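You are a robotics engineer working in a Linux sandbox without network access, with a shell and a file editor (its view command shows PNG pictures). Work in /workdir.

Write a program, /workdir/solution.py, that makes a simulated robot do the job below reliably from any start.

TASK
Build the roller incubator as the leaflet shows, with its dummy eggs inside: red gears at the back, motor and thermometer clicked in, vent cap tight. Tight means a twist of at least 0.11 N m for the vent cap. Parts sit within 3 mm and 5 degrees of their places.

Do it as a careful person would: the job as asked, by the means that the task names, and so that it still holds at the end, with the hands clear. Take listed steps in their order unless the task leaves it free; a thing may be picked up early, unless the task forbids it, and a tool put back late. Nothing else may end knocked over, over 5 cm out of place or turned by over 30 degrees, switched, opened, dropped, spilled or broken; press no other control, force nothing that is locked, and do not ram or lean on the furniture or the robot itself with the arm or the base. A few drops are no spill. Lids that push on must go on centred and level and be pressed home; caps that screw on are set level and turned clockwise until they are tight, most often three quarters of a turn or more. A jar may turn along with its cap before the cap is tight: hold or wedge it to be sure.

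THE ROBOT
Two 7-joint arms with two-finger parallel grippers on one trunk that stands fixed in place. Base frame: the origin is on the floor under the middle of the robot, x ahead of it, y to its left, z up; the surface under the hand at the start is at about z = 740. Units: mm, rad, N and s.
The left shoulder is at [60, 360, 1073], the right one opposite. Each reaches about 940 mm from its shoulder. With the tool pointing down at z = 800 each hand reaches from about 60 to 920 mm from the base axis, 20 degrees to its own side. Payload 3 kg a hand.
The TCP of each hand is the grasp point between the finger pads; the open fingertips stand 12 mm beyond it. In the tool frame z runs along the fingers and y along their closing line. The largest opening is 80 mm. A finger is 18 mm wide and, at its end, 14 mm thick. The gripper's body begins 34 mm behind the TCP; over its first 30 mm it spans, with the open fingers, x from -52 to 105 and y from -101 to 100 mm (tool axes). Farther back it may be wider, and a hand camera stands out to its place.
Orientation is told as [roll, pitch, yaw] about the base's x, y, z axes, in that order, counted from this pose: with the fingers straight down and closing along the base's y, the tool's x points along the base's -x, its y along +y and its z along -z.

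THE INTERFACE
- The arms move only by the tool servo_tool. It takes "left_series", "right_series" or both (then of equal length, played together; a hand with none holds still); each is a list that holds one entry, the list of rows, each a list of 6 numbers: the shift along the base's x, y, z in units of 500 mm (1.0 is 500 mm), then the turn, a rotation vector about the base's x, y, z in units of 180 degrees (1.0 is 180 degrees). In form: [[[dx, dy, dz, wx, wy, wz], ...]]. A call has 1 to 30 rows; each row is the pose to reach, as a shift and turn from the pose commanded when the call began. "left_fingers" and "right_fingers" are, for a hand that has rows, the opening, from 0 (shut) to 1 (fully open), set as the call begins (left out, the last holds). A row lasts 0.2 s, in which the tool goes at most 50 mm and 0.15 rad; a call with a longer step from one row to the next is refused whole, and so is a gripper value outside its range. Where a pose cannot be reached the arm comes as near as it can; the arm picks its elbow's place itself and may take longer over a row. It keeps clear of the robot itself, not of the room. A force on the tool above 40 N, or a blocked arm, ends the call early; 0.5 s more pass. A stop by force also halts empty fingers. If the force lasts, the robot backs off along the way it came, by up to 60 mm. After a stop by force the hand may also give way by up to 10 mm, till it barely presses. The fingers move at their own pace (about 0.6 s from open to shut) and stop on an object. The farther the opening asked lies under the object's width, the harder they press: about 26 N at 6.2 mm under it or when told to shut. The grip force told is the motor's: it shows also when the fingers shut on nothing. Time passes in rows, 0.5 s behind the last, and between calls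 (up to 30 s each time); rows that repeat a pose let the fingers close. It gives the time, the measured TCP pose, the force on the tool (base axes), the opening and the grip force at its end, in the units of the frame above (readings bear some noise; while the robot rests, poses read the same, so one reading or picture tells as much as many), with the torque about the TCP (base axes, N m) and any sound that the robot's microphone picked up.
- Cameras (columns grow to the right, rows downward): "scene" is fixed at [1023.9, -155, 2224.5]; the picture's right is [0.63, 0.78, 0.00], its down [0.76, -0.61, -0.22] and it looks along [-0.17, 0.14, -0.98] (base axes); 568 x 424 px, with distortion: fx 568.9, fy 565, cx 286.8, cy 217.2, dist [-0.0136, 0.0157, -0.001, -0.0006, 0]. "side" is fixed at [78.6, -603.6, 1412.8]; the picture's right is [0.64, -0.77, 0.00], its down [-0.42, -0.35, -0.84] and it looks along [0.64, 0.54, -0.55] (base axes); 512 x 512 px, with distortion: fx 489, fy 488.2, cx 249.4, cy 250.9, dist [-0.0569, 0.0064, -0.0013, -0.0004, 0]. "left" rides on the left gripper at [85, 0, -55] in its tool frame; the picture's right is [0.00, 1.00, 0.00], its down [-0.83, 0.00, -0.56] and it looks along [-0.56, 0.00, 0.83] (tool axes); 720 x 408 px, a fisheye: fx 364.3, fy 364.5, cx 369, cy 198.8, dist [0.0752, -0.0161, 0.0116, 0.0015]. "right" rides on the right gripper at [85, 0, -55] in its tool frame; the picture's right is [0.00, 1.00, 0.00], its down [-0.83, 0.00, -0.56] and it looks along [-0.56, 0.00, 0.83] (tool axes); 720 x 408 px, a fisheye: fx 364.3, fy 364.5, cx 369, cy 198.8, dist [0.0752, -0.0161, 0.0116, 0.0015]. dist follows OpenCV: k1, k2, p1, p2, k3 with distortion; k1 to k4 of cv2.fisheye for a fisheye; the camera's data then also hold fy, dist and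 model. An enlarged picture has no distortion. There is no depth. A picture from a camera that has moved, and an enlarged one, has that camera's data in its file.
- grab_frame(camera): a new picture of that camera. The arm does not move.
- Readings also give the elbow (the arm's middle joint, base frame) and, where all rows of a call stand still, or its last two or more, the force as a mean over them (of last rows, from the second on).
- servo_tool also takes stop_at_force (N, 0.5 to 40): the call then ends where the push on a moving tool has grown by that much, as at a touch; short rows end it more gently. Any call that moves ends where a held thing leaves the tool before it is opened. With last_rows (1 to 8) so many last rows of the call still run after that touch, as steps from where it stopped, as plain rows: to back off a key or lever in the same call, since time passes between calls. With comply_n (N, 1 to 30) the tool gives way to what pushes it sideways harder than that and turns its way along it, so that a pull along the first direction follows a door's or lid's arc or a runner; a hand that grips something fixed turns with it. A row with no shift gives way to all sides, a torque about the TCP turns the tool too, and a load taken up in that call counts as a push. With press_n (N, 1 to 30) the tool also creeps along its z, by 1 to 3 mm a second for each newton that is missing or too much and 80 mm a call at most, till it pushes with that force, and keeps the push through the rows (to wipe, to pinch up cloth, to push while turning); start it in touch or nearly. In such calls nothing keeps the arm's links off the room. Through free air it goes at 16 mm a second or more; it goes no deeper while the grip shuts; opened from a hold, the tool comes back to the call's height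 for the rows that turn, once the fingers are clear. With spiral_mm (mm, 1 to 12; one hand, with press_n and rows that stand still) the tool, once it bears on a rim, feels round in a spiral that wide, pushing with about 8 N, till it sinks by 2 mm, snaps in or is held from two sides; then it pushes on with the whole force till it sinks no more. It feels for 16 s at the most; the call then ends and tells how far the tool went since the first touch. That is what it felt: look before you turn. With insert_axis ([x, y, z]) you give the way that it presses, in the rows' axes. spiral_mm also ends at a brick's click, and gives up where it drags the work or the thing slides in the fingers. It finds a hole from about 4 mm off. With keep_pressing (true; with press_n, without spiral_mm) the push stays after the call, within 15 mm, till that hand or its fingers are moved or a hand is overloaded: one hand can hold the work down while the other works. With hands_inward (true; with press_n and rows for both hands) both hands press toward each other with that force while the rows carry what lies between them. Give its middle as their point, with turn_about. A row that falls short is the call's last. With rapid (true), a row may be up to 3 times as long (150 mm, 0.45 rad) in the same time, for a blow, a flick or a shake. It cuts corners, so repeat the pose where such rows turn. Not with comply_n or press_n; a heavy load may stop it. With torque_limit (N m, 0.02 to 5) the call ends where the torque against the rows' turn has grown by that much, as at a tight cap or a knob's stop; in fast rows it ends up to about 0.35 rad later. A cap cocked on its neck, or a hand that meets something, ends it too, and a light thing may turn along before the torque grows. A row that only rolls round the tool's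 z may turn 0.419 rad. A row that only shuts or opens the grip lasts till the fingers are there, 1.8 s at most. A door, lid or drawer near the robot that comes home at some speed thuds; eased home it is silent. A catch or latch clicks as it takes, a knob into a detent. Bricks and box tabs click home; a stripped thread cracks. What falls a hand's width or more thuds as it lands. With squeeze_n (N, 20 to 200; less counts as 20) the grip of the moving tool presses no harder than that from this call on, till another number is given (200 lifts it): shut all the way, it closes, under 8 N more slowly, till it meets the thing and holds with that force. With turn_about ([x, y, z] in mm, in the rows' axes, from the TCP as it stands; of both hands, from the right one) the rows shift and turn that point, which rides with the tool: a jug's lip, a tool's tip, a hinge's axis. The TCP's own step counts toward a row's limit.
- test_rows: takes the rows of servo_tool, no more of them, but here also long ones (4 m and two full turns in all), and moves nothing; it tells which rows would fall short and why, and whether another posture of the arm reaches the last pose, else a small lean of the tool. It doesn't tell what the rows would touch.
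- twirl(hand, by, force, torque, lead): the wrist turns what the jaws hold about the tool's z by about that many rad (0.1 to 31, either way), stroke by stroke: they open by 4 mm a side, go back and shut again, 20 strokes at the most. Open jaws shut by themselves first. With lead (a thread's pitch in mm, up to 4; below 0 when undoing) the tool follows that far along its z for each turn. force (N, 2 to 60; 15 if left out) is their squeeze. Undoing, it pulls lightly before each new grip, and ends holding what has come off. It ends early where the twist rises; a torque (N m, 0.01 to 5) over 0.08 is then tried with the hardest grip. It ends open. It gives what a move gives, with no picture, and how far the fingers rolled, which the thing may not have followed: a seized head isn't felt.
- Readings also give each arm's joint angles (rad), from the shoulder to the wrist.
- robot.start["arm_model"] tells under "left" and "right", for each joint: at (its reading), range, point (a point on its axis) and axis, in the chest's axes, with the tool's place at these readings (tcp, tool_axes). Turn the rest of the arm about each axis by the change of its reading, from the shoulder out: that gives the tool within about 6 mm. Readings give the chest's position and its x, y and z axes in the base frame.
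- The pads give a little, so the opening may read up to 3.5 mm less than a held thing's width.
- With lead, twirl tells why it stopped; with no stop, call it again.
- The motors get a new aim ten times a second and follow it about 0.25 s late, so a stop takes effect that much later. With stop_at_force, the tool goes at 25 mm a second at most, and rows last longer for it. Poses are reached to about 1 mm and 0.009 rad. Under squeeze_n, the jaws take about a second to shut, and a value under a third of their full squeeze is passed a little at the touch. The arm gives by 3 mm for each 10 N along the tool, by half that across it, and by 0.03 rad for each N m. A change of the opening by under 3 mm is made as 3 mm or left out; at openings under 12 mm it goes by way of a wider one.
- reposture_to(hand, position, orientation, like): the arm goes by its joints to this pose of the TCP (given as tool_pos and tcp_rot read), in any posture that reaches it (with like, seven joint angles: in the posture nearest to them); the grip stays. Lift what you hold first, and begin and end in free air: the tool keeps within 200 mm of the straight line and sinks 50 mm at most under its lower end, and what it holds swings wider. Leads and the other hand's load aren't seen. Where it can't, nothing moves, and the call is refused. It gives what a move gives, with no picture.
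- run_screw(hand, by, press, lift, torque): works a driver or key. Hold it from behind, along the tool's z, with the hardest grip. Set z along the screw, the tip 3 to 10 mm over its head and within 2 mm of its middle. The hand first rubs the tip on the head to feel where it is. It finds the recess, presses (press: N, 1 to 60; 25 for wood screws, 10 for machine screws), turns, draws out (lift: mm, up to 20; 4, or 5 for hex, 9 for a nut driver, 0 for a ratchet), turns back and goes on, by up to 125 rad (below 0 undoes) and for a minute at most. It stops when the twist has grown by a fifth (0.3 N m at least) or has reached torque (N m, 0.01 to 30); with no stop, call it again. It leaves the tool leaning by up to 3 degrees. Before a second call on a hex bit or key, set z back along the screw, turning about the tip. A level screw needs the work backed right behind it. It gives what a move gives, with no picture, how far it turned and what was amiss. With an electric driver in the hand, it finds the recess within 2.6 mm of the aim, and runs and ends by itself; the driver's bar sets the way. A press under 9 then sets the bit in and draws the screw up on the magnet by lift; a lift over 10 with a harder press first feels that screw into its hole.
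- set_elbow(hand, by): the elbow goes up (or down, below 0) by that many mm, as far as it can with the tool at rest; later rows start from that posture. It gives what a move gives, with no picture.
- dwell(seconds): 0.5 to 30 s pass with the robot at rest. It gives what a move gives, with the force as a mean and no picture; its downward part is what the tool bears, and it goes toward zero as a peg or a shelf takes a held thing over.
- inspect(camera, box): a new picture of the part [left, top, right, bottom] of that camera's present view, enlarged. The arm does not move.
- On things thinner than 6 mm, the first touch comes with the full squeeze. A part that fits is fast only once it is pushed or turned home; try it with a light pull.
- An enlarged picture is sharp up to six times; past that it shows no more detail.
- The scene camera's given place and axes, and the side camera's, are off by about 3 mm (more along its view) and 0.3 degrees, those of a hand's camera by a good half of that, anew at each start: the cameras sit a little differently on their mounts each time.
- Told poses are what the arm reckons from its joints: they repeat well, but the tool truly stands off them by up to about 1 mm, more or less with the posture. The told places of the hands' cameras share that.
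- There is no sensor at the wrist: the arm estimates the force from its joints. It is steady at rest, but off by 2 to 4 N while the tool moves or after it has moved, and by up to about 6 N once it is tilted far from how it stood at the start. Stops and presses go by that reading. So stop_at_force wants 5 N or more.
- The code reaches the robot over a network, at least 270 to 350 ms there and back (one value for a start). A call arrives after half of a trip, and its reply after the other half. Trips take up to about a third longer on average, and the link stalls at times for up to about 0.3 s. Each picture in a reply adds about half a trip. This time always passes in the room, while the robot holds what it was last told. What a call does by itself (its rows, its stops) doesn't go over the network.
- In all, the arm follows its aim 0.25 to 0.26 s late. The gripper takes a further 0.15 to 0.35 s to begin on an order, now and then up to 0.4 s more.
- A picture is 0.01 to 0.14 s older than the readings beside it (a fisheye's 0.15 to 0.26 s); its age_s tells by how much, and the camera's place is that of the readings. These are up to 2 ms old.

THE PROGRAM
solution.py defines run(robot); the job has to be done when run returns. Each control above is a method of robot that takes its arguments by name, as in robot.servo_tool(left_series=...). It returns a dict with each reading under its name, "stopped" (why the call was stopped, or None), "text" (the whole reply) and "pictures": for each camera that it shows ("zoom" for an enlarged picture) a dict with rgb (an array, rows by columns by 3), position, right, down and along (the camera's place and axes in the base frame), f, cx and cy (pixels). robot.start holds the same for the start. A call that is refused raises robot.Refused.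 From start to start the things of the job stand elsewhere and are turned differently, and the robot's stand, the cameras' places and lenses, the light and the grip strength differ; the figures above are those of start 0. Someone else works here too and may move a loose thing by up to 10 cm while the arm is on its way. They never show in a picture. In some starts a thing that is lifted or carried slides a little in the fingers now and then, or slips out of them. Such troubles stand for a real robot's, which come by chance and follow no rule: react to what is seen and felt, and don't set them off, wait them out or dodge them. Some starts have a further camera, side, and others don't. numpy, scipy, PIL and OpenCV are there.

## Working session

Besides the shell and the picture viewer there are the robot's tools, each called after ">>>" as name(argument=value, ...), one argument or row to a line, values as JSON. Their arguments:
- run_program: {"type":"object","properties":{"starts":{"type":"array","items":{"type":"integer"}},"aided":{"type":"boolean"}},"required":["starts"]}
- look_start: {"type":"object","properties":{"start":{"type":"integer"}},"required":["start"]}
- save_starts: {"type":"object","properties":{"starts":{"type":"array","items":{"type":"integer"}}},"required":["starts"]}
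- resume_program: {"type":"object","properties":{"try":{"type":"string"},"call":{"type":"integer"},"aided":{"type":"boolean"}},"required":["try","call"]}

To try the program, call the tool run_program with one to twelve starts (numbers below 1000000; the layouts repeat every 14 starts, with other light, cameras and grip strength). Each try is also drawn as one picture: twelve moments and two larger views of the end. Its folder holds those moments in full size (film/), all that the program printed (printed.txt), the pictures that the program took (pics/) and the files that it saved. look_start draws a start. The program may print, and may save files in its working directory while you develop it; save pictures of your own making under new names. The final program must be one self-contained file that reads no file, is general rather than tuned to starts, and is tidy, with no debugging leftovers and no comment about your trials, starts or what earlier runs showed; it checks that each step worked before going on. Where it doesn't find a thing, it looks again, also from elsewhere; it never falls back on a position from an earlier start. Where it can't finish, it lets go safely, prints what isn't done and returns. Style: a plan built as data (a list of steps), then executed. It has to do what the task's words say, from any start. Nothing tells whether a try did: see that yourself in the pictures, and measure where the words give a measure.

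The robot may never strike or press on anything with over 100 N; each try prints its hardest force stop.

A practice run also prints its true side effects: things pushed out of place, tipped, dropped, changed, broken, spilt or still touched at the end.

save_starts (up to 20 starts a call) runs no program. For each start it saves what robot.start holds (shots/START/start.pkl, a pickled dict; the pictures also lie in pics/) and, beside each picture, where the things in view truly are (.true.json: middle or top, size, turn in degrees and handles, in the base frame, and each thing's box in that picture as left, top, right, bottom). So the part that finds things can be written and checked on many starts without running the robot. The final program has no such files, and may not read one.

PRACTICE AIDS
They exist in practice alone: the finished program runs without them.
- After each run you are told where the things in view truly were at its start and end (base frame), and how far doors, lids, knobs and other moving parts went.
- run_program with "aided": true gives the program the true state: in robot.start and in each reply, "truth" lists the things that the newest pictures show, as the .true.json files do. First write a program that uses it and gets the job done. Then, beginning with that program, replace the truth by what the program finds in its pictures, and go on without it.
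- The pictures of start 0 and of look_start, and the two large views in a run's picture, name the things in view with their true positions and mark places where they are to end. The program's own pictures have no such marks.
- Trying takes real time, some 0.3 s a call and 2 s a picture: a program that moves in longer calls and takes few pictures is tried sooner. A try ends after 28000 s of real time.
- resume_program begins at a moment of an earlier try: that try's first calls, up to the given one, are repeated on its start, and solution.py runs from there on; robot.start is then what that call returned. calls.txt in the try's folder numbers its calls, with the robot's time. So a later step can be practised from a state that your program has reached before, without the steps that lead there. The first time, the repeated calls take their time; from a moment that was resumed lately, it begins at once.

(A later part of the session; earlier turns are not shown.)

```bash
cd /workdir && wc -l src/*.py dev/*.py && cat src/g_job.py
```

```text
   196 src/a_geom.py
   157 src/b_cam.py
   154 src/c_arm.py
   121 src/d_parts.py
   270 src/e_see.py
   205 src/f_plan.py
   399 src/g_job.py
    34 dev/camlib.py
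    18 dev/dry.py
    47 dev/head.py
    39 dev/kin.py
    66 dev/measure.py
    10 dev/sheet.py
     8 dev/show.py
     5 dev/sub.py
    30 dev/t_drag.py
    26 dev/t_survey.py
   103 dev/tr.py
    59 dev/wrap.py
  1947 total


# ---------------------------------------------------------------- moving about and looking

HOVER = 70.0
SURE = 0.62
SEARCH_LOW, SEARCH_HIGH = np.array([520, -680]), np.array([1080, 780])
LANDMARKS = Kind("base", [Solid(s.kind, "clear" if s.colour in ("yellow", "brass") else s.colour, s.frame, s.half, s.bore)
                          for s in BASE.solids])


def note(*what):
    print(*what)


def raised(tool, by):
    """The tool drawn up, straight as far as the fingers' closing line allows."""
    return shifted(tool, unit(Z - tool[:3, 1] * tool[2, 1]) * by)


class Bench:
    """The robot, and what it knows of the things on the table."""

    def __init__(self, robot):
        self.robot, self.readings = robot, dict(robot.start)
        self.arms = [Arm(robot, self.readings, name) for name in ("left", "right")]
        self.things, self.ground = [], np.full(MAP_HIGH - MAP_LOW, TABLE + 120, np.float32)

    def of(self, kind):
        return [thing for thing in self.things if thing.kind is kind]

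    def bodies(self, *without):
        return [thing.body for thing in self.things if thing not in without]

    def relief(self, *without):
        return Relief(self.ground, [thing for thing in self.things if thing not in without])

    def park(self, arm):
        place = tool_pose((480, arm.side * 400, 1100))
        if not arm.at(place):
            self.glide(arm, place)

    def travel(self, arm, target, load=None, opening=None):
        """Park the other arm, and take this one to the target."""
        for other in self.arms:
            if other is not arm:
                self.park(other)
        self.glide(arm, target, load, opening)

    def glide(self, arm, target, load=None, opening=None):
        """Go to the target over all that is in the way; a load (a held thing) is carried no higher than need be."""
        start, relief = arm.T, self.relief(load)
        points = np.vstack([HAND, finger_points(0, 40)])
        lowest = TABLE + min(165, 60 + gap(start, target)[0] / 2)
        if load:
            points, lowest = np.vstack([HAND, finger_points(arm.width), apply(load.hold.T, skin(load.kind, 8))]), TABLE
        ways = []
        for pull in (0, 60, 120, 180):
            bends = [shifted(T, -Z * T[2, 3]) for T in (start, *[shifted(T, -X * pull) for T in (start, target) if pull], target)]
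            legs = [arm.between(A, B, 20) for A, B in zip(bends, bends[1:])]
            path = np.array([bends[0]] + sum(legs, []))
            need = np.maximum(20 - relief.clearance(path, points, 14), lowest)
            height, corners, ends = start[2, 3], [], np.cumsum([len(leg) for leg in legs])
            for i, T in enumerate(path):
                if i in ends or (i and need[i:i + 2].max() > height):
                    corners.append(shifted(T, Z * height))
                if need[i:i + 2].max() > height:
                    height = need[i:i + 6].max() if load else need.max()
                    corners.append(shifted(T, Z * height))
            missed = np.isinf(arm.postures(pose(Z * height) @ path)[0]).sum()
            ways.append((max(height, need.max()) + pull * (2 if load else 0.5) + 30 * missed, corners))
        corners = min(ways, key=lambda way: way[0])[1]
        if target[2, 3] > corners[-1][2, 3] and not load:
            corners.pop()
        arm.go(*corners, target, opening=opening)

    def look(self, arm):
        picture = Picture(self.robot.grab_frame(camera=arm.name)["pictures"][arm.name], [(finger_shadow(arm.width), arm.T)])
        picture.tool, picture.arm = arm.T, arm
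        picture.T = arm.camera(picture, arm.mount)
        return picture

    def view(self, arm, point, side, distance):
        """A picture of the point, from this far off and this many degrees to the side."""
        heading, relief = math.atan2(*(point - arm.shoulder)[1::-1]), self.relief()
        for far in distance + np.arange(0, 240, 30):
            for pitch in (5, 15, -5, -15, -25):
                T = tool_pose((0, 0, 0), heading + side * DEG, pitch * DEG)
                T[:3, 3] = point - apply(T, CAMERA_AT + CAMERA_ALONG * far)
                if np.isfinite(relief.effort(arm, shifted(T, -Z * 15)[None])[0]) and arm.reaches(T) \
                        and relief.clearance(T[None], finger_points(0, 40), 14)[0] > 20:
                    self.travel(arm, T, opening=OPEN)
                    return [self.look(arm)]
        return []

    def close_views(self, point, sides=(-40, 40), distance=170):
        arm = min(self.arms, key=lambda arm: np.linalg.norm(point - arm.shoulder))
        return [picture for side in sides for picture in self.view(arm, point, side, distance)]

    def overview(self):
        """Pictures of the whole table from above."""
        pictures = []
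        for arm in self.arms:
            for x, y, opening in ((690, 430, OPEN), (660, 200, 0)):
                self.travel(arm, tool_pose((x, arm.side * y, 1080), 0, 10 * DEG), opening=opening)
                pictures.append(self.look(arm))
        return pictures

    def search(self, pictures, kind, without=(), near=None, count=8):
        """Sightings of a kind of thing, all over the table or near a point."""
        low, high = (SEARCH_LOW, SEARCH_HIGH) if near is None else (near[:2] - 130, near[:2] + 130)
        bare, large = Relief(self.ground, []), kind.solids[0].half.max() > 85
        return sightings(pictures, kind, low, high, self.bodies(*without), lambda T: large or bare.above(middle(kind, T), 45) > -20, count)

    def survey(self):
        """Find the base, gauge the cameras on it, then find everything else."""
        pictures = self.overview()
        found = sightings(pictures, BASE, SEARCH_LOW, SEARCH_HIGH, count=2)
        if not found or found[0].score < 0.4:
            raise Trouble("the incubator's base is not to be seen")
        centre = apply(found[0].T, Z * 50)
        for arm in self.arms[::-1]:
            pictures += [p for side, far in ((-55, 300), (0, 220), (55, 300)) for p in self.view(arm, centre, side, far)]
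        base = calibrate(self.arms, pictures, found[0].T)
        note("base", round(base.score, 2), base.T[:3, 3])
        self.things = [Thing(BASE, base.T)]
        self.ground = ground_map(pictures, self.things)
        doubtful = []
        for kind in (COVER, RACK, CRADLE, PAN, POT, CAP, BAR, BAR, MOTOR, STAND, THERMOMETER):
            found = self.search(pictures, loaded(kind) if kind in (RACK, CRADLE) else kind)
            note(kind.name, [(round(s.score, 2), s.T[:2, 3].round()) for s in found[:2]])
            thing = Thing(kind, found[0].T if found else base.T)
            self.things.append(thing)
            if not found or found[0].score < SURE:
                doubtful.append((thing, [s.T for s in found[:3]]))
            for part, seat in kind.seats if kind is not STAND else ():
                turns = [thing.T @ seat @ turn for turn in HALF_TURN]
                fits = [refine(best_views(pictures, part, T), part, T, SEATED, self.bodies(), coarse=1.5) for T in turns]
                self.things.append(Thing(part, max(fits, key=lambda s: s.score).T))
        self.ground = ground_map(pictures, self.things)
        for thing, leads in doubtful:
            self.find(thing, leads)

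    def find(self, thing, leads=None):
        """Look closely where the thing was believed to be, then wherever else the whole table hints at it."""
        def all_leads():
            yield from leads or [thing.T]
            for _ in range(2):
                yield from [s.T for s in self.search(self.overview(), thing.kind, [thing])[:3] if s.score > 0.3]

        kind, others = thing.kind, self.bodies(thing)
        for lead in all_leads():
            pictures = self.close_views(middle(kind, lead))
            found = self.search(pictures, kind, [thing], middle(kind, lead)) + [refine(pictures, kind, lead, ON_TABLE, others)]
            found = distinct(kind, found, 4)
            if found[0].score < 0.75:
                askew = [refine(pictures, kind, shifted(s.T, Z * up), ANYHOW, others, coarse=4) for s in found for up in (0, 5)]
                found += [Sighting(s.score - 0.04, s.T) for s in askew]
            best = max(found, key=lambda s: s.score)
            note("find", kind.name, round(best.score, 2), best.T[:3, 3], best.T[:3, 2])
            if best.score > SURE:
                thing.T = best.T
                return
        raise Trouble(f"the {kind.name} is not to be found")

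    def still_there(self, arm, thing):
        """Take the thing's place afresh from this hand's camera; False if it is not where it was believed."""
        before = thing.T
        seen = refine([self.look(arm)], thing.kind, before, ON_TABLE, self.bodies(thing))
        far, turn = difference(thing.kind, seen.T, before)
        note("  sees", thing.kind.name, round(seen.score, 2), seen.T[:3, 3] - before[:3, 3], round(turn / DEG, 1))
        if seen.score < 0.55:
            self.find(thing)
            return False
        thing.T = seen.T
        return far < 4 and (turn < 4 * DEG or thing.kind is EGG)


# ---------------------------------------------------------------- handling

NUDGES = [np.array((x, y, 0.0)) for x, y in ((0, 0), (0, 0), (1.2, 0), (-1.2, 0), (0, 1.5), (0, -1.5), (2.2, 0), (-2.2, 0))]


class Handler(Bench):
    def pick(self, thing, hop):
        """Grip the thing and lift it clear; False if it is not where the plan took it to be."""
        arm, grip = hop.arm, hop.grip
        self.travel(arm, shifted(raised(thing.T @ hop.pick @ grip.T, 25), Z * (HOVER - 25)), opening=OPEN)
        if not self.still_there(arm, thing):
            return False
        tool = thing.T @ hop.pick @ grip.T
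        arm.fingers(grip.width + 2 * hop.pick_play)
        arm.move(raised(tool, 25))
        stopped = arm.move(tool, stop_at_force=7)["stopped"]
        if gap(arm.T, tool)[0] > 3.5:
            raise Trouble(f"the fingers met something on their way to the {thing.kind.name}")
        if stopped:
            arm.move(shifted(arm.T, Z))
        arm.fingers(0)
        note("  grip", bool(stopped), arm.T[:3, 3] - tool[:3, 3], arm.width, grip.width, arm.reading("force"))
        if not -4.5 < arm.width - grip.width < 1.5:
            raise Trouble(f"the fingers missed the {thing.kind.name}")
        held = pose(apply(inv(arm.T), tool[:3, 3]) * [1, 0, 1]) @ inv(grip.T)
        thing.hold = Hold(self.look(arm), thing.kind, held, self.bodies(thing))
        arm.go(shifted(arm.T, Z * 25), pace=12)
        return True

    def let_go(self, arm, opening):
        """Open the fingers this far and draw the hand up; then open them fully."""
        arm.fingers(opening)
        arm.move(raised(arm.T, 25), pace=12)
        arm.move(shifted(arm.T, Z * (HOVER - 25)))
        arm.fingers(OPEN)

    def put(self, thing, hop, step=None):
        """Lower the held thing to the hop's end till it bears, make it fast as the step says, and let go."""
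        arm, hold, name = hop.arm, thing.hold, thing.kind.name
        site, entry, short = (self.of(step.on)[0], step.entry, step.short) if step else (None, 2, 0)
        self.travel(arm, shifted(hop.put @ inv(hold.T), Z * (entry + 20)), thing)
        for nudge in NUDGES:
            if arm.width < hop.grip.width - 5:
                raise Trouble(f"the {name} slipped out")
            picture, target = self.look(arm), hop.put
            hold.follow(picture)
            thing.T = picture.tool @ hold.T
            note("  truth", thing)
            if site:
                kind = LANDMARKS if site.kind is BASE else site.kind
                seen = refine([picture], kind, site.T, (0.5, 0.5, 0.1, 1e-4, 1e-4, 0.001), self.bodies(site), coarse=2)
                note("  site", round(seen.score, 2), seen.T[:3, 3] - site.T[:3, 3])
                target = shifted(seen.T @ inv(site.T) @ target if seen.score > 0.3 else target, nudge)
            tool = target @ inv(hold.T)
            arm.go(shifted(tool, Z * (entry + 6)))
            stopped = arm.move(shifted(tool, -Z * 3), stop_at_force=6)["stopped"]
            note("  set", bool(stopped), arm.T[:3, 3] - tool[:3, 3], arm.reading("force"), arm.width)
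            if arm.T[2, 3] - tool[2, 3] < (2 + short if site else 15):
                break
            arm.go(shifted(tool, Z * (entry + 20)))
        else:
            raise Trouble(f"the {name} won't go in")
        fast = not (step and step.finish) or step.finish(self, arm, tool)
        thing.T, thing.hold = hop.put, None
        self.let_go(arm, hop.grip.width + 2 * hop.put_play)
        if step:
            seen = refine([self.look(arm)], thing.kind, target, (1, 1, 0.1, 0.005, 0.005, 0.02), self.bodies(thing), coarse=1.5)
            note("  left", fast, round(seen.score, 2), seen.T[:3, 3] - target[:3, 3], rotvec(seen.T @ inv(target)) / DEG)
            note("  truth", thing)
            thing.done = True
        else:
            self.still_there(arm, thing)

    def click(self, arm, home):
        """Press the held part straight down till it clicks."""
        reply = arm.play([arm.T] * 3, press_n=30, spiral_mm=3, insert_axis=[0, 0, -1])
        note("  press", arm.T[:3, 3] - home[:3, 3], rotvec(arm.T @ inv(home)) / DEG, arm.reading("force"))
        return True

    def screw(self, arm, home):
        """Turn the held cap till it is tight."""
        for _ in range(5):
            reply = arm.call("twirl", hand=arm.name, by=12, force=20, torque=0.16, lead=2.5)
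            note("  twirl", arm.T[:3, 3] - home[:3, 3], arm.reading("torque"), reply["fingers rolled"], {k: v for k, v in reply.items() if not k.startswith(("left", "right", "chest", "text", "truth", "pict"))})
            if reply["fingers rolled"] < 11:
                return True
        return False

    def slide(self, thing, drag):
        arm, before = drag.arm, thing.T
        self.travel(arm, shifted(drag.tool, Z * HOVER), opening=OPEN)
        if not self.still_there(arm, thing):
            return
        tool = shifted(drag.tool, middle(thing.kind, thing.T) - middle(thing.kind, before))
        arm.fingers(0)
        arm.move(shifted(tool, Z * 10))
        arm.move(shifted(tool, -Z * 4), stop_at_force=6)
        pressed = shifted(arm.T, -Z * 2)
        note("  touch", arm.T[:3, 3] - tool[:3, 3], arm.reading("force"))
        arm.move(pressed, shifted(pressed, drag.way), pace=8)
        note("  slid", drag.way, arm.reading("force"))
        self.let_go(arm, 0)
        thing.T = shifted(thing.T, drag.way)
        self.still_there(arm, thing)

    def make(self, thing, move, step=None):
        """Carry out a drag or a hop. If it goes wrong, free the hand and find the thing again."""
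        arm, before = move.arm, thing.T
        try:
            if isinstance(move, Drag):
                self.slide(thing, move)
            elif self.pick(thing, move):
                before = thing.T
                self.put(thing, move, step if move.last else None)
        except Trouble as trouble:
            print(f"Trying again, as {trouble}.")
            if thing.hold and arm.width > move.grip.width - 5:
                return self.put(thing, move._replace(put=before @ move.pick, put_play=move.pick_play))
            below = shifted(before, (arm.T[:3, 3] - middle(thing.kind, before)) * [1, 1, 0])
            thing.T, thing.hold = before, None
            self.let_go(arm, arm.width if isinstance(move, Drag) else move.grip.width + 2 * move.pick_play)
            self.find(thing, [below])

    def next_move(self, things, goal, straight):
        """The cheapest thing to take toward the goal, with its first hop, or failing that a drag."""
        reliefs = {thing: self.relief(thing) for thing in things}
        planners = (lambda t, r: r.route(self.arms, t.kind, t.T, [goal], (), straight),
                    lambda t, r: r.route(self.arms, t.kind, t.T, [goal], r.stations(self.arms, t.kind), straight),
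                    lambda t, r: None if r.can_hold(self.arms, t.kind, t.T) else r.drag(self.arms, t.kind, t.T))
        for planner, bearable in zip(planners, (10, np.inf, np.inf)):
            moves = [(thing, planner(thing, relief)) for thing, relief in reliefs.items()]
            moves = [(thing, move) for thing, move in moves if move and move.cost < bearable]
            if moves:
                return min(moves, key=lambda pair: pair[1].cost)
        for thing in things:
            for other in self.things:
                if other.kind.grips and not other.done and 0 < gap(other.T, thing.T)[0] < 300 \
                        and self.relief(thing, other).can_hold(self.arms, thing.kind, thing.T):
                    move = self.aside(other, lambda places: [gap(T, thing.T)[0] > 320 for T in places])
                    if move:
                        return other, move
        raise Trouble(f"there is no way to bring the {things[0].kind.name}")

    def aside(self, thing, suit):
        """A move that takes the thing, the same side up, toward one of the free places that `suit` approves of."""
        relief = self.relief(thing)
        places = [T for T in relief.stations(self.arms, thing.kind) if T[2, :3] @ thing.T[2, :3] > 0.9]
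        places = [T for T, suits in zip(places, suit(places) if places else ()) if suits]
        hop = places and relief.route(self.arms, thing.kind, thing.T, places)
        if hop:
            return hop._replace(last=False)
        return None if relief.can_hold(self.arms, thing.kind, thing.T) else relief.drag(self.arms, thing.kind, thing.T)

    def goal(self, step):
        site = self.of(step.on)[0]
        return site, (site.T if site.done or step.on is BASE else self.things[0].T @ pose(Z * 40)) @ pose(step.at)

    def fit(self, step):
        """Bring one part to its place."""
        site, goal = self.goal(step)
        for _ in range(14):
            thing, move = self.next_move([t for t in self.of(step.kind) if not t.done], goal, step.kind is CAP)
            note(thing.kind.name, describe(thing, move))
            self.make(thing, move, step)
            if thing.done:
                return
        raise Trouble(f"the {step.kind.name} did not get to its place")

    def fetch_early(self, plan):
        """Move aside those parts that the growing incubator would shut in."""
        for kind in dict.fromkeys(step.kind for step in plan):
            last = max(i for i, step in enumerate(plan) if step.kind is kind)
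            built = [Thing(step.kind, self.goal(step)[1]) for step in plan[:last]]
            for thing in self.of(kind):
                gone = {step.kind for step in plan[:last + 1]}
                later = Relief(self.ground, built + [t for t in self.things if t.kind not in gone])
                for _ in range(5):
                    if later.can_hold(self.arms, kind, thing.T):
                        break
                    move = self.aside(thing, lambda places: later.holds(self.arms, kind, places)[0].min((1, 2)) < 2)
                    if not move:
                        break
                    note("early", kind.name, describe(thing, move))
                    self.make(thing, move)


def describe(thing, move):
    def lean(T):
        return round(math.copysign(math.acos(min(1, -T[2, 2])), -T[2, 0]) / DEG)
    if isinstance(move, Drag):
        return f"DRAG {move.arm.name[0]}{lean(move.tool)} {move.way[:2].round()}"
    return f"{move.arm.name[0]}{lean(thing.T @ move.pick @ move.grip.T)}>{lean(move.put @ move.grip.T)} w{move.grip.width}" \
        f" [{move.cost:.0f}]" + ("" if move.last else f" via {move.put[:2, 3].round()}")


# ---------------------------------------------------------------- the job

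# Each step: the part, what it goes on, where (mm, in that thing's frame), how deep it slides in,
# how much of that is left to `finish`, and how it is made fast.
Step = namedtuple("Step", "kind on at entry short finish", defaults=(0, None))
PLAN = [
    Step(POT, BASE, (-45, -92, 40), 10),
    Step(PAN, BASE, (-8, 26, 40), 6),
    Step(MOTOR, BASE, (45, -92, 40), 12, 7, Handler.click),
    *[Step(ROLLER, BASE, (0, y, 78), 13) for y in SLOTS],
    *[Step(BAR, BASE, (x, 26, 85), 9) for x in (68, -68)],
    *[Step(EGG, BASE, (x, y, 99.8), 4) for x, y in ((24.3, 26), (-30.5, 70), (-30.5, -18))],
    Step(COVER, BASE, (0, 0, 40), 10),
    Step(THERMOMETER, COVER, (0, -92, 98), 28, 12, Handler.click),
    Step(CAP, COVER, (0, 92, 91), 10, 7, Handler.screw),
]


def run(robot):
    handler = Handler(robot)
    handler.survey()
    handler.fetch_early(PLAN)
    for step in PLAN:
        handler.fit(step)
    for arm in handler.arms:
        handler.park(arm)
```

```bash
cd /workdir && cat src/a_geom.py src/c_arm.py
```

```text
import math
from collections import namedtuple

import cv2
import numpy as np
from scipy.spatial.transform import Rotation

X, Y, Z = np.eye(3)
DEG = math.pi / 180


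# ---------------------------------------------------------------- poses (4 x 4 matrices, mm)

def unit(v):
    return v / (np.linalg.norm(v, axis=-1, keepdims=True) + 1e-12)


def dot(a, b):
    return (a * b).sum(-1)


def pose(at=(0, 0, 0), turn=(0, 0, 0)):
    """The pose with this origin and this rotation vector or matrix."""
    T = np.eye(4)
    turn = np.asarray(turn, float)
    T[:3, :3] = turn if turn.ndim == 2 else cv2.Rodrigues(turn)[0]
    T[:3, 3] = at
    return T


def inv(T):
    return np.linalg.inv(T)


def apply(T, points):
    return np.asarray(points, float) @ T[:3, :3].T + T[:3, 3]


def shifted(T, by):
    return pose(by) @ T


def rotvec(R):
    return Rotation.from_matrix(R[:3, :3]).as_rotvec()


def turned(T, turn, about=None):
    """T turned about a point (its own origin by default) in the base's axes."""
    about = T[:3, 3] if about is None else np.asarray(about, float)
    return pose(about, turn) @ pose(-about) @ T


def gap(A, B):
    """Distance (mm) and angle (rad) between two poses."""
    return np.linalg.norm(A[:3, 3] - B[:3, 3]), np.linalg.norm(rotvec(A @ inv(B)))


def swing(a, b):
    """The shortest rotation vector that takes direction a to direction b."""
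    n = np.cross(a, b)
    return unit(n) * math.atan2(np.linalg.norm(n), a @ b)


# ---------------------------------------------------------------- solids and shapes

class Solid:
    """A box, a tube along its own z, or an ellipsoid."""

    def __init__(self, kind, colour, frame, half, bore=0.0):
        self.kind, self.colour, self.bore = kind, colour, bore
        self.frame, self.back = frame, inv(frame)
        self.half = np.array(half, float)

    def distance(self, points):
        p, h = apply(self.back, points), self.half
        if self.kind == "ball":
            return (np.linalg.norm(p / h, axis=-1) - 1) * h.min()
        if self.kind == "box":
            q = np.abs(p) - h
        else:
            r = np.hypot(p[..., 0], p[..., 1])
            side = np.maximum(r - h[0], self.bore - r) if self.bore else r - h[0]
            q = np.stack([side, np.abs(p[..., 2]) - h[2]], -1)
        return np.linalg.norm(np.maximum(q, 0), axis=-1) + np.minimum(q.max(-1), 0)

    def cast(self, eye, rays):
        """Depth (inf for a miss) and surface normal for each ray."""
        o, d, h = apply(self.back, eye), rays @ self.frame[:3, :3] + 1e-12, self.half
        lo, hi = (-np.sign(d) * h - o) / d, (np.sign(d) * h - o) / d

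        def quadric(scale):
            a, b = dot(d * scale, d * scale), dot(o * scale, d * scale)
            disc = b * b - a * (dot(o * scale, o * scale) - 1)
            root = np.sqrt(np.maximum(disc, 0))
            return np.where(disc > 0, (-b - root) / a, np.inf), np.where(disc > 0, (root - b) / a, -np.inf)

        if self.kind == "box":
            near, far, normal = lo.max(1), hi.min(1), np.eye(3)[lo.argmax(1)]
        else:
            scale = 1 / h if self.kind == "ball" else np.array([1, 1, 0]) / h[0]
            near, far = quadric(scale)
            cap = (lo[:, 2] > near) & (self.kind == "tube")
            near, far = np.maximum(near, lo[:, 2]), np.minimum(far, hi[:, 2])
            if self.bore:
                a, b = quadric(np.array([1, 1, 0]) / self.bore)
                hollow = (a < near) & (near < b)
                near, cap = np.where(hollow, b, near), cap & ~hollow
            normal = np.where(cap[:, None], Z, unit((o + d * np.minimum(near, 1e4)[:, None]) * scale ** 2))
        return np.where((near < far) & (near > 0), near, np.inf), normal @ self.frame[:3, :3].T

    def edges(self, eye, step):
        """Points and tangents along the creases and along the outline as seen from the eye."""
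        o, h, out = apply(self.back, eye), self.half, []

        def line(mid, axis, half):
            n = max(1, round(2 * half / step))
            out.append((mid + np.outer((np.arange(n) + 0.5) / n * 2 - 1, axis * half), np.tile(axis, (n, 1))))

        def ring(mid, a, b):
            n = max(8, round(2 * math.pi * np.linalg.norm(a) / step))
            t = np.arange(n)[:, None] * 2 * math.pi / n
            out.append((mid + a * np.cos(t) + b * np.sin(t), unit(b * np.cos(t) - a * np.sin(t))))

        if self.kind == "box":
            for k in range(3):
                for signs in ((0, 1, 1), (0, 1, -1), (0, -1, 1), (0, -1, -1)):
                    line(np.roll(signs, k) * h, np.eye(3)[k], h[k])
        elif self.kind == "tube":
            for r in (h[0], self.bore)[:1 + (self.bore > 0)]:
                for end in (-h[2], h[2]):
                    ring(Z * end, X * r, Y * r)
            spread = math.acos(min(1, h[0] / (math.hypot(*o[:2]) + 1e-9)))
            for a in math.atan2(o[1], o[0]) + np.array([-spread, spread]):
                line(np.array([math.cos(a), math.sin(a), 0]) * (h[0] + 0.01), Z, h[2])
        else:
            e = o / h
            a = unit(np.cross(e, [0.3, 0.5, 0.8])) * math.sqrt(max(1.002 - 1 / (e @ e), 0))
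            ring(e / (e @ e) * h, a * h, np.cross(unit(e), a) * h)
        return apply(self.frame, np.vstack([p for p, _ in out])), np.vstack([t for _, t in out]) @ self.frame[:3, :3].T

    def skin(self, step):
        """Points spread over the outer surface."""
        h = self.half
        axes = [np.linspace(-1, 1, int(2 * v / step) + 2) for v in h]
        p = np.stack(np.meshgrid(*axes), -1).reshape(-1, 3)
        p = p[np.abs(p).max(1) > 0.999]
        if self.kind == "ball":
            p = unit(p)
        elif self.kind == "tube":
            p[:, :2] = unit(p[:, :2]) * np.abs(p[:, :2]).max(1, keepdims=True)
        return apply(self.frame, p * h)


def span(value):
    """Middle and half length of (low, high), or of a length centred on zero."""
    return (0.0, value / 2) if np.isscalar(value) else ((value[0] + value[1]) / 2, abs(value[1] - value[0]) / 2)


def box(colour, x, y, z):
    mid, half = zip(span(x), span(y), span(z))
    return Solid("box", colour, pose(mid), half)


def tube(colour, across, along, at=(0, 0, 0), bore=0.0, axis=Z):
    mid, half = span(along)
    frame = pose(at + axis * mid, swing(Z, axis))
    return Solid("tube", colour, frame, (across / 2, across / 2, half), bore / 2)


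def fence(colour, x, y, z, wall):
    """Four walls round the inner rectangle x by y."""
    (mx, hx), (my, hy) = span(x), span(y)
    walls = []
    for s in (-1, 1):
        walls.append(box(colour, (mx + s * hx, mx + s * (hx + wall)), (my - hy - wall, my + hy + wall), z))
        walls.append(box(colour, (mx - hx, mx + hx), (my + s * hy, my + s * (hy + wall)), z))
    return walls


def cast(bodies, eye, rays):
    """Depth, normal and colour name of what each ray meets first; bodies are (solids, pose)."""
    depth, normal = np.full(len(rays), np.inf), np.zeros((len(rays), 3))
    colour = np.full(len(rays), "", dtype="U8")
    for solids, T in bodies:
        o, d = apply(inv(T), eye), rays @ T[:3, :3]
        for solid in solids:
            to = solid.frame[:3, 3] - o
            near = np.flatnonzero(to @ to - (d @ to) ** 2 < solid.half @ solid.half)
            if len(near):
                t, n = solid.cast(o, d[near])
                first = t < depth[near]
                hit = near[first]
                depth[hit], normal[hit], colour[hit] = t[first], n[first] @ T[:3, :3].T, solid.colour
    mirrors_table = rays[:, 2] - 2 * dot(rays, normal) * normal[:, 2] < 0.3
    colour[mirrors_table & (colour == "steel")] = "mirror"
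    return depth, normal, colour


# ---------------------------------------------------------------- the arms

DOWN = np.diag([-1.0, 1.0, -1.0])
UPPER_ARM, FOREARM, CRANK, WRIST_OFFSET, HAND_LENGTH = 316.0, 384.0, 82.5, 88.0, 207.0
LONGEST_STRETCH = 712.0
CAMERA_AT, CAMERA_ALONG = np.array([85.0, 0.0, -55.0]), unit(np.array([-0.56, 0.0, 0.83]))
OPEN = 80.0


class Trouble(Exception):
    """Something did not go as planned."""


def tool_pose(at, yaw=0.0, pitch=0.0):
    """The tool pointing down, pitched about its closing line (below 0: away from the camera), then yawed."""
    return pose(at, Z * yaw) @ pose(turn=Y * pitch) @ pose(turn=DOWN)


def angle(a, b, about):
    return np.arctan2(dot(np.cross(a, b), about), dot(a, b))


class Arm:
    def __init__(self, robot, readings, name):
        self.robot, self.readings, self.name = robot, readings, name
        model = readings["arm_model"][name]
        self.shoulder = np.add(model["point"][0], readings["chest position"])
        self.side, self.sense = np.sign(model["point"][0][1]), np.sign(model["axis"][0][2])
        self.limits = np.array(model["range"], float)
        self.mount = np.zeros(6)

    def reading(self, what):
        return np.array(self.readings[f"{self.name}_{what}"], float)

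    @property
    def T(self):
        return pose(self.reading("tool_pos"), Rotation.from_euler("xyz", self.reading("tcp_rot")).as_matrix() @ DOWN)

    @property
    def width(self):
        return float(self.reading("width"))

    def call(self, control, **arguments):
        reply = getattr(self.robot, control)(**arguments)
        self.readings.update(reply)
        return reply

    def postures(self, poses):
        """For each tool pose: a cost (inf if out of reach), the elbow-up joint angles, the elbow and the wrist."""
        x, y, z, at = [poses[:, None, :3, i] for i in range(4)]
        q7 = self.limits[6].mean() + np.linspace(-math.pi, math.pi, 30, endpoint=False)
        u = y * np.sin(self.sense * q7)[:, None] - x * np.cos(q7)[:, None]
        wrist = at - HAND_LENGTH * z - WRIST_OFFSET * u
        v, d = unit(wrist - self.shoulder), np.linalg.norm(wrist - self.shoulder, axis=-1)
        a, b = math.hypot(UPPER_ARM, CRANK), math.hypot(FOREARM, CRANK)
        bend_a, bend_b = math.atan2(CRANK, UPPER_ARM), math.atan2(CRANK, FOREARM)
        q4 = np.arccos(np.clip((d * d - a * a - b * b) / (2 * a * b), -1, 1)) + bend_a + bend_b
        rise = np.arccos(np.clip((d * d + b * b - a * a) / (2 * d * b), -1, 1)) + bend_b
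        cosine = np.cos(rise) / (np.hypot(dot(v, z), dot(v, u)) + 1e-9)
        q6 = np.arctan2(dot(v, u), dot(v, z)) - np.arccos(np.clip(cosine, -1, 1))
        fore = z * np.cos(q6)[..., None] + u * np.sin(q6)[..., None]
        hinge = unit(np.cross(v, fore))
        crank = np.cross(fore, hinge)
        elbow = wrist - FOREARM * fore - CRANK * crank
        upper = fore * np.cos(q4)[..., None] + crank * np.sin(q4)[..., None]
        ahead = np.where(upper[..., 0] < 0, -1, 1)
        q1 = np.arctan2(upper[..., 1] * ahead, upper[..., 0] * ahead)
        q2 = np.arccos(np.clip(upper[..., 2], -1, 1)) * ahead
        q3 = angle(np.stack([-np.sin(q1), np.cos(q1), 0 * q1], -1), hinge, upper)
        q5 = angle(hinge, np.cross(u, z), fore)
        q = np.stack([self.sense * q1, q2, self.sense * q3, q4, self.sense * q5, q6, q7 + 0 * q1], -1)
        swivel = np.abs(angle(unit(np.cross(Z, v)), hinge, v))
        awkward = swivel + 0.2 * np.abs(q5) + 100 * ((np.abs(cosine) > 1) | (d > LONGEST_STRETCH))
        best = np.arange(len(poses)), awkward.argmin(1)
        room = np.minimum(q[best] - self.limits[:, 0], self.limits[:, 1] - q[best]).min(1)
        cost = np.maximum(d[best] - 680, 0) / 30 + 2 * np.maximum(0.7 - room, 0)
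        return np.where((awkward[best] < 1.3) & (room > 0.2), cost, np.inf), q[best], elbow[best], wrist[best]

    def reaches(self, T):
        return bool(np.isfinite(self.postures(T[None])[0][0]))

    def lean_and_yaw(self, T):
        """The tool's lean as a rotation vector, and its yaw counted so as to stay within the last joint's range."""
        lean = swing(-Z, T[:3, 2])
        upright = pose(turn=-lean)[:3, :3] @ T[:3, :3] @ DOWN
        out = T[:3, 3] - HAND_LENGTH * T[:3, 2] - self.shoulder
        middle = math.atan2(out[1], out[0]) - self.sense * self.limits[6].mean()
        return lean, middle + math.remainder(math.atan2(upright[1, 0], upright[0, 0]) - middle, 2 * math.pi)

    def between(self, A, B, pace=45.0):
        """The poses of the rows that lead from A to B."""
        (lean_a, yaw_a), (lean_b, yaw_b) = self.lean_and_yaw(A), self.lean_and_yaw(B)
        if gap(A, B)[1] < 0.3:
            yaw_b = yaw_a + math.remainder(yaw_b - yaw_a, 2 * math.pi)
        way, turn = B[:3, 3] - A[:3, 3], math.hypot(np.linalg.norm(lean_b - lean_a), 1.2 * (yaw_b - yaw_a))
        n = int(max(np.linalg.norm(way) / pace, turn / 0.12)) + 1
        return [pose(A[:3, 3] + way * f, lean_a + (lean_b - lean_a) * f) @ tool_pose((0, 0, 0), yaw_a + (yaw_b - yaw_a) * f)
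                for f in np.arange(1, n + 1) / n]

    def series(self, poses):
        now = self.T
        rows = [[*(T[:3, 3] - now[:3, 3]) / 500, *rotvec(T @ inv(now)) / math.pi] for T in poses]
        return {f"{self.name}_series": [np.round(rows, 6).tolist()]}

    def play(self, poses, opening=None, **options):
        if opening is not None:
            options[f"{self.name}_fingers"] = float(np.clip(opening / OPEN, 0, 1))
        return self.call("servo_tool", **self.series(poses), **options)

    def move(self, *targets, pace=45.0, opening=None, **options):
        """Go in straight lines through the targets; returns the last reply."""
        corners = [self.T, *targets]
        poses = [T for A, B in zip(corners, targets) for T in [*self.between(A, B, pace), B, B]][:-2]
        while True:
            rows, poses = poses[:22], poses[22:]
            reply = self.play(rows + rows[-1:], opening, **options)
            if not poses or reply["stopped"] or gap(self.T, rows[-1])[0] > 4 or gap(self.T, rows[-1])[1] > 0.025:
                return reply

    def go(self, *targets, **options):
        """Move through free air and make sure of arriving, by another posture if need be."""
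        target = targets[-1]
        reply = self.move(*targets, **options)
        if reply["stopped"]:
            raise Trouble(f"the {self.name} arm was stopped: {reply['stopped']}")
        if not self.at(target):
            self.reposture(pose(np.maximum(target[:3, 3], [0, -1e3, self.T[2, 3]]), target[:3, :3]))
            self.move(target)
        if not self.at(target):
            raise Trouble(f"the {self.name} arm falls short")

    def at(self, T):
        far, turn = gap(self.T, T)
        return far < 4 and turn < 2 * DEG

    def reposture(self, T):
        try:
            self.call("reposture_to", hand=self.name, position=T[:3, 3].tolist(),
                      orientation=Rotation.from_matrix(T[:3, :3] @ DOWN).as_euler("xyz").tolist(),
                      like=self.postures(T[None])[1][0].tolist())
        except self.robot.Refused as refusal:
            raise Trouble(f"the {self.name} arm can't change its posture: {refusal}")

    def fingers(self, opening):
        """Set the opening; returns the width that the fingers come to."""
        self.play([self.T], opening)
        return self.width

    def camera(self, picture, mount):
        """Where the camera of a picture truly stands, given the error of its mount."""
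        at = picture.tool @ pose(CAMERA_AT)
        return at @ pose(mount[:3], mount[3:]) @ inv(at) @ picture.told
```

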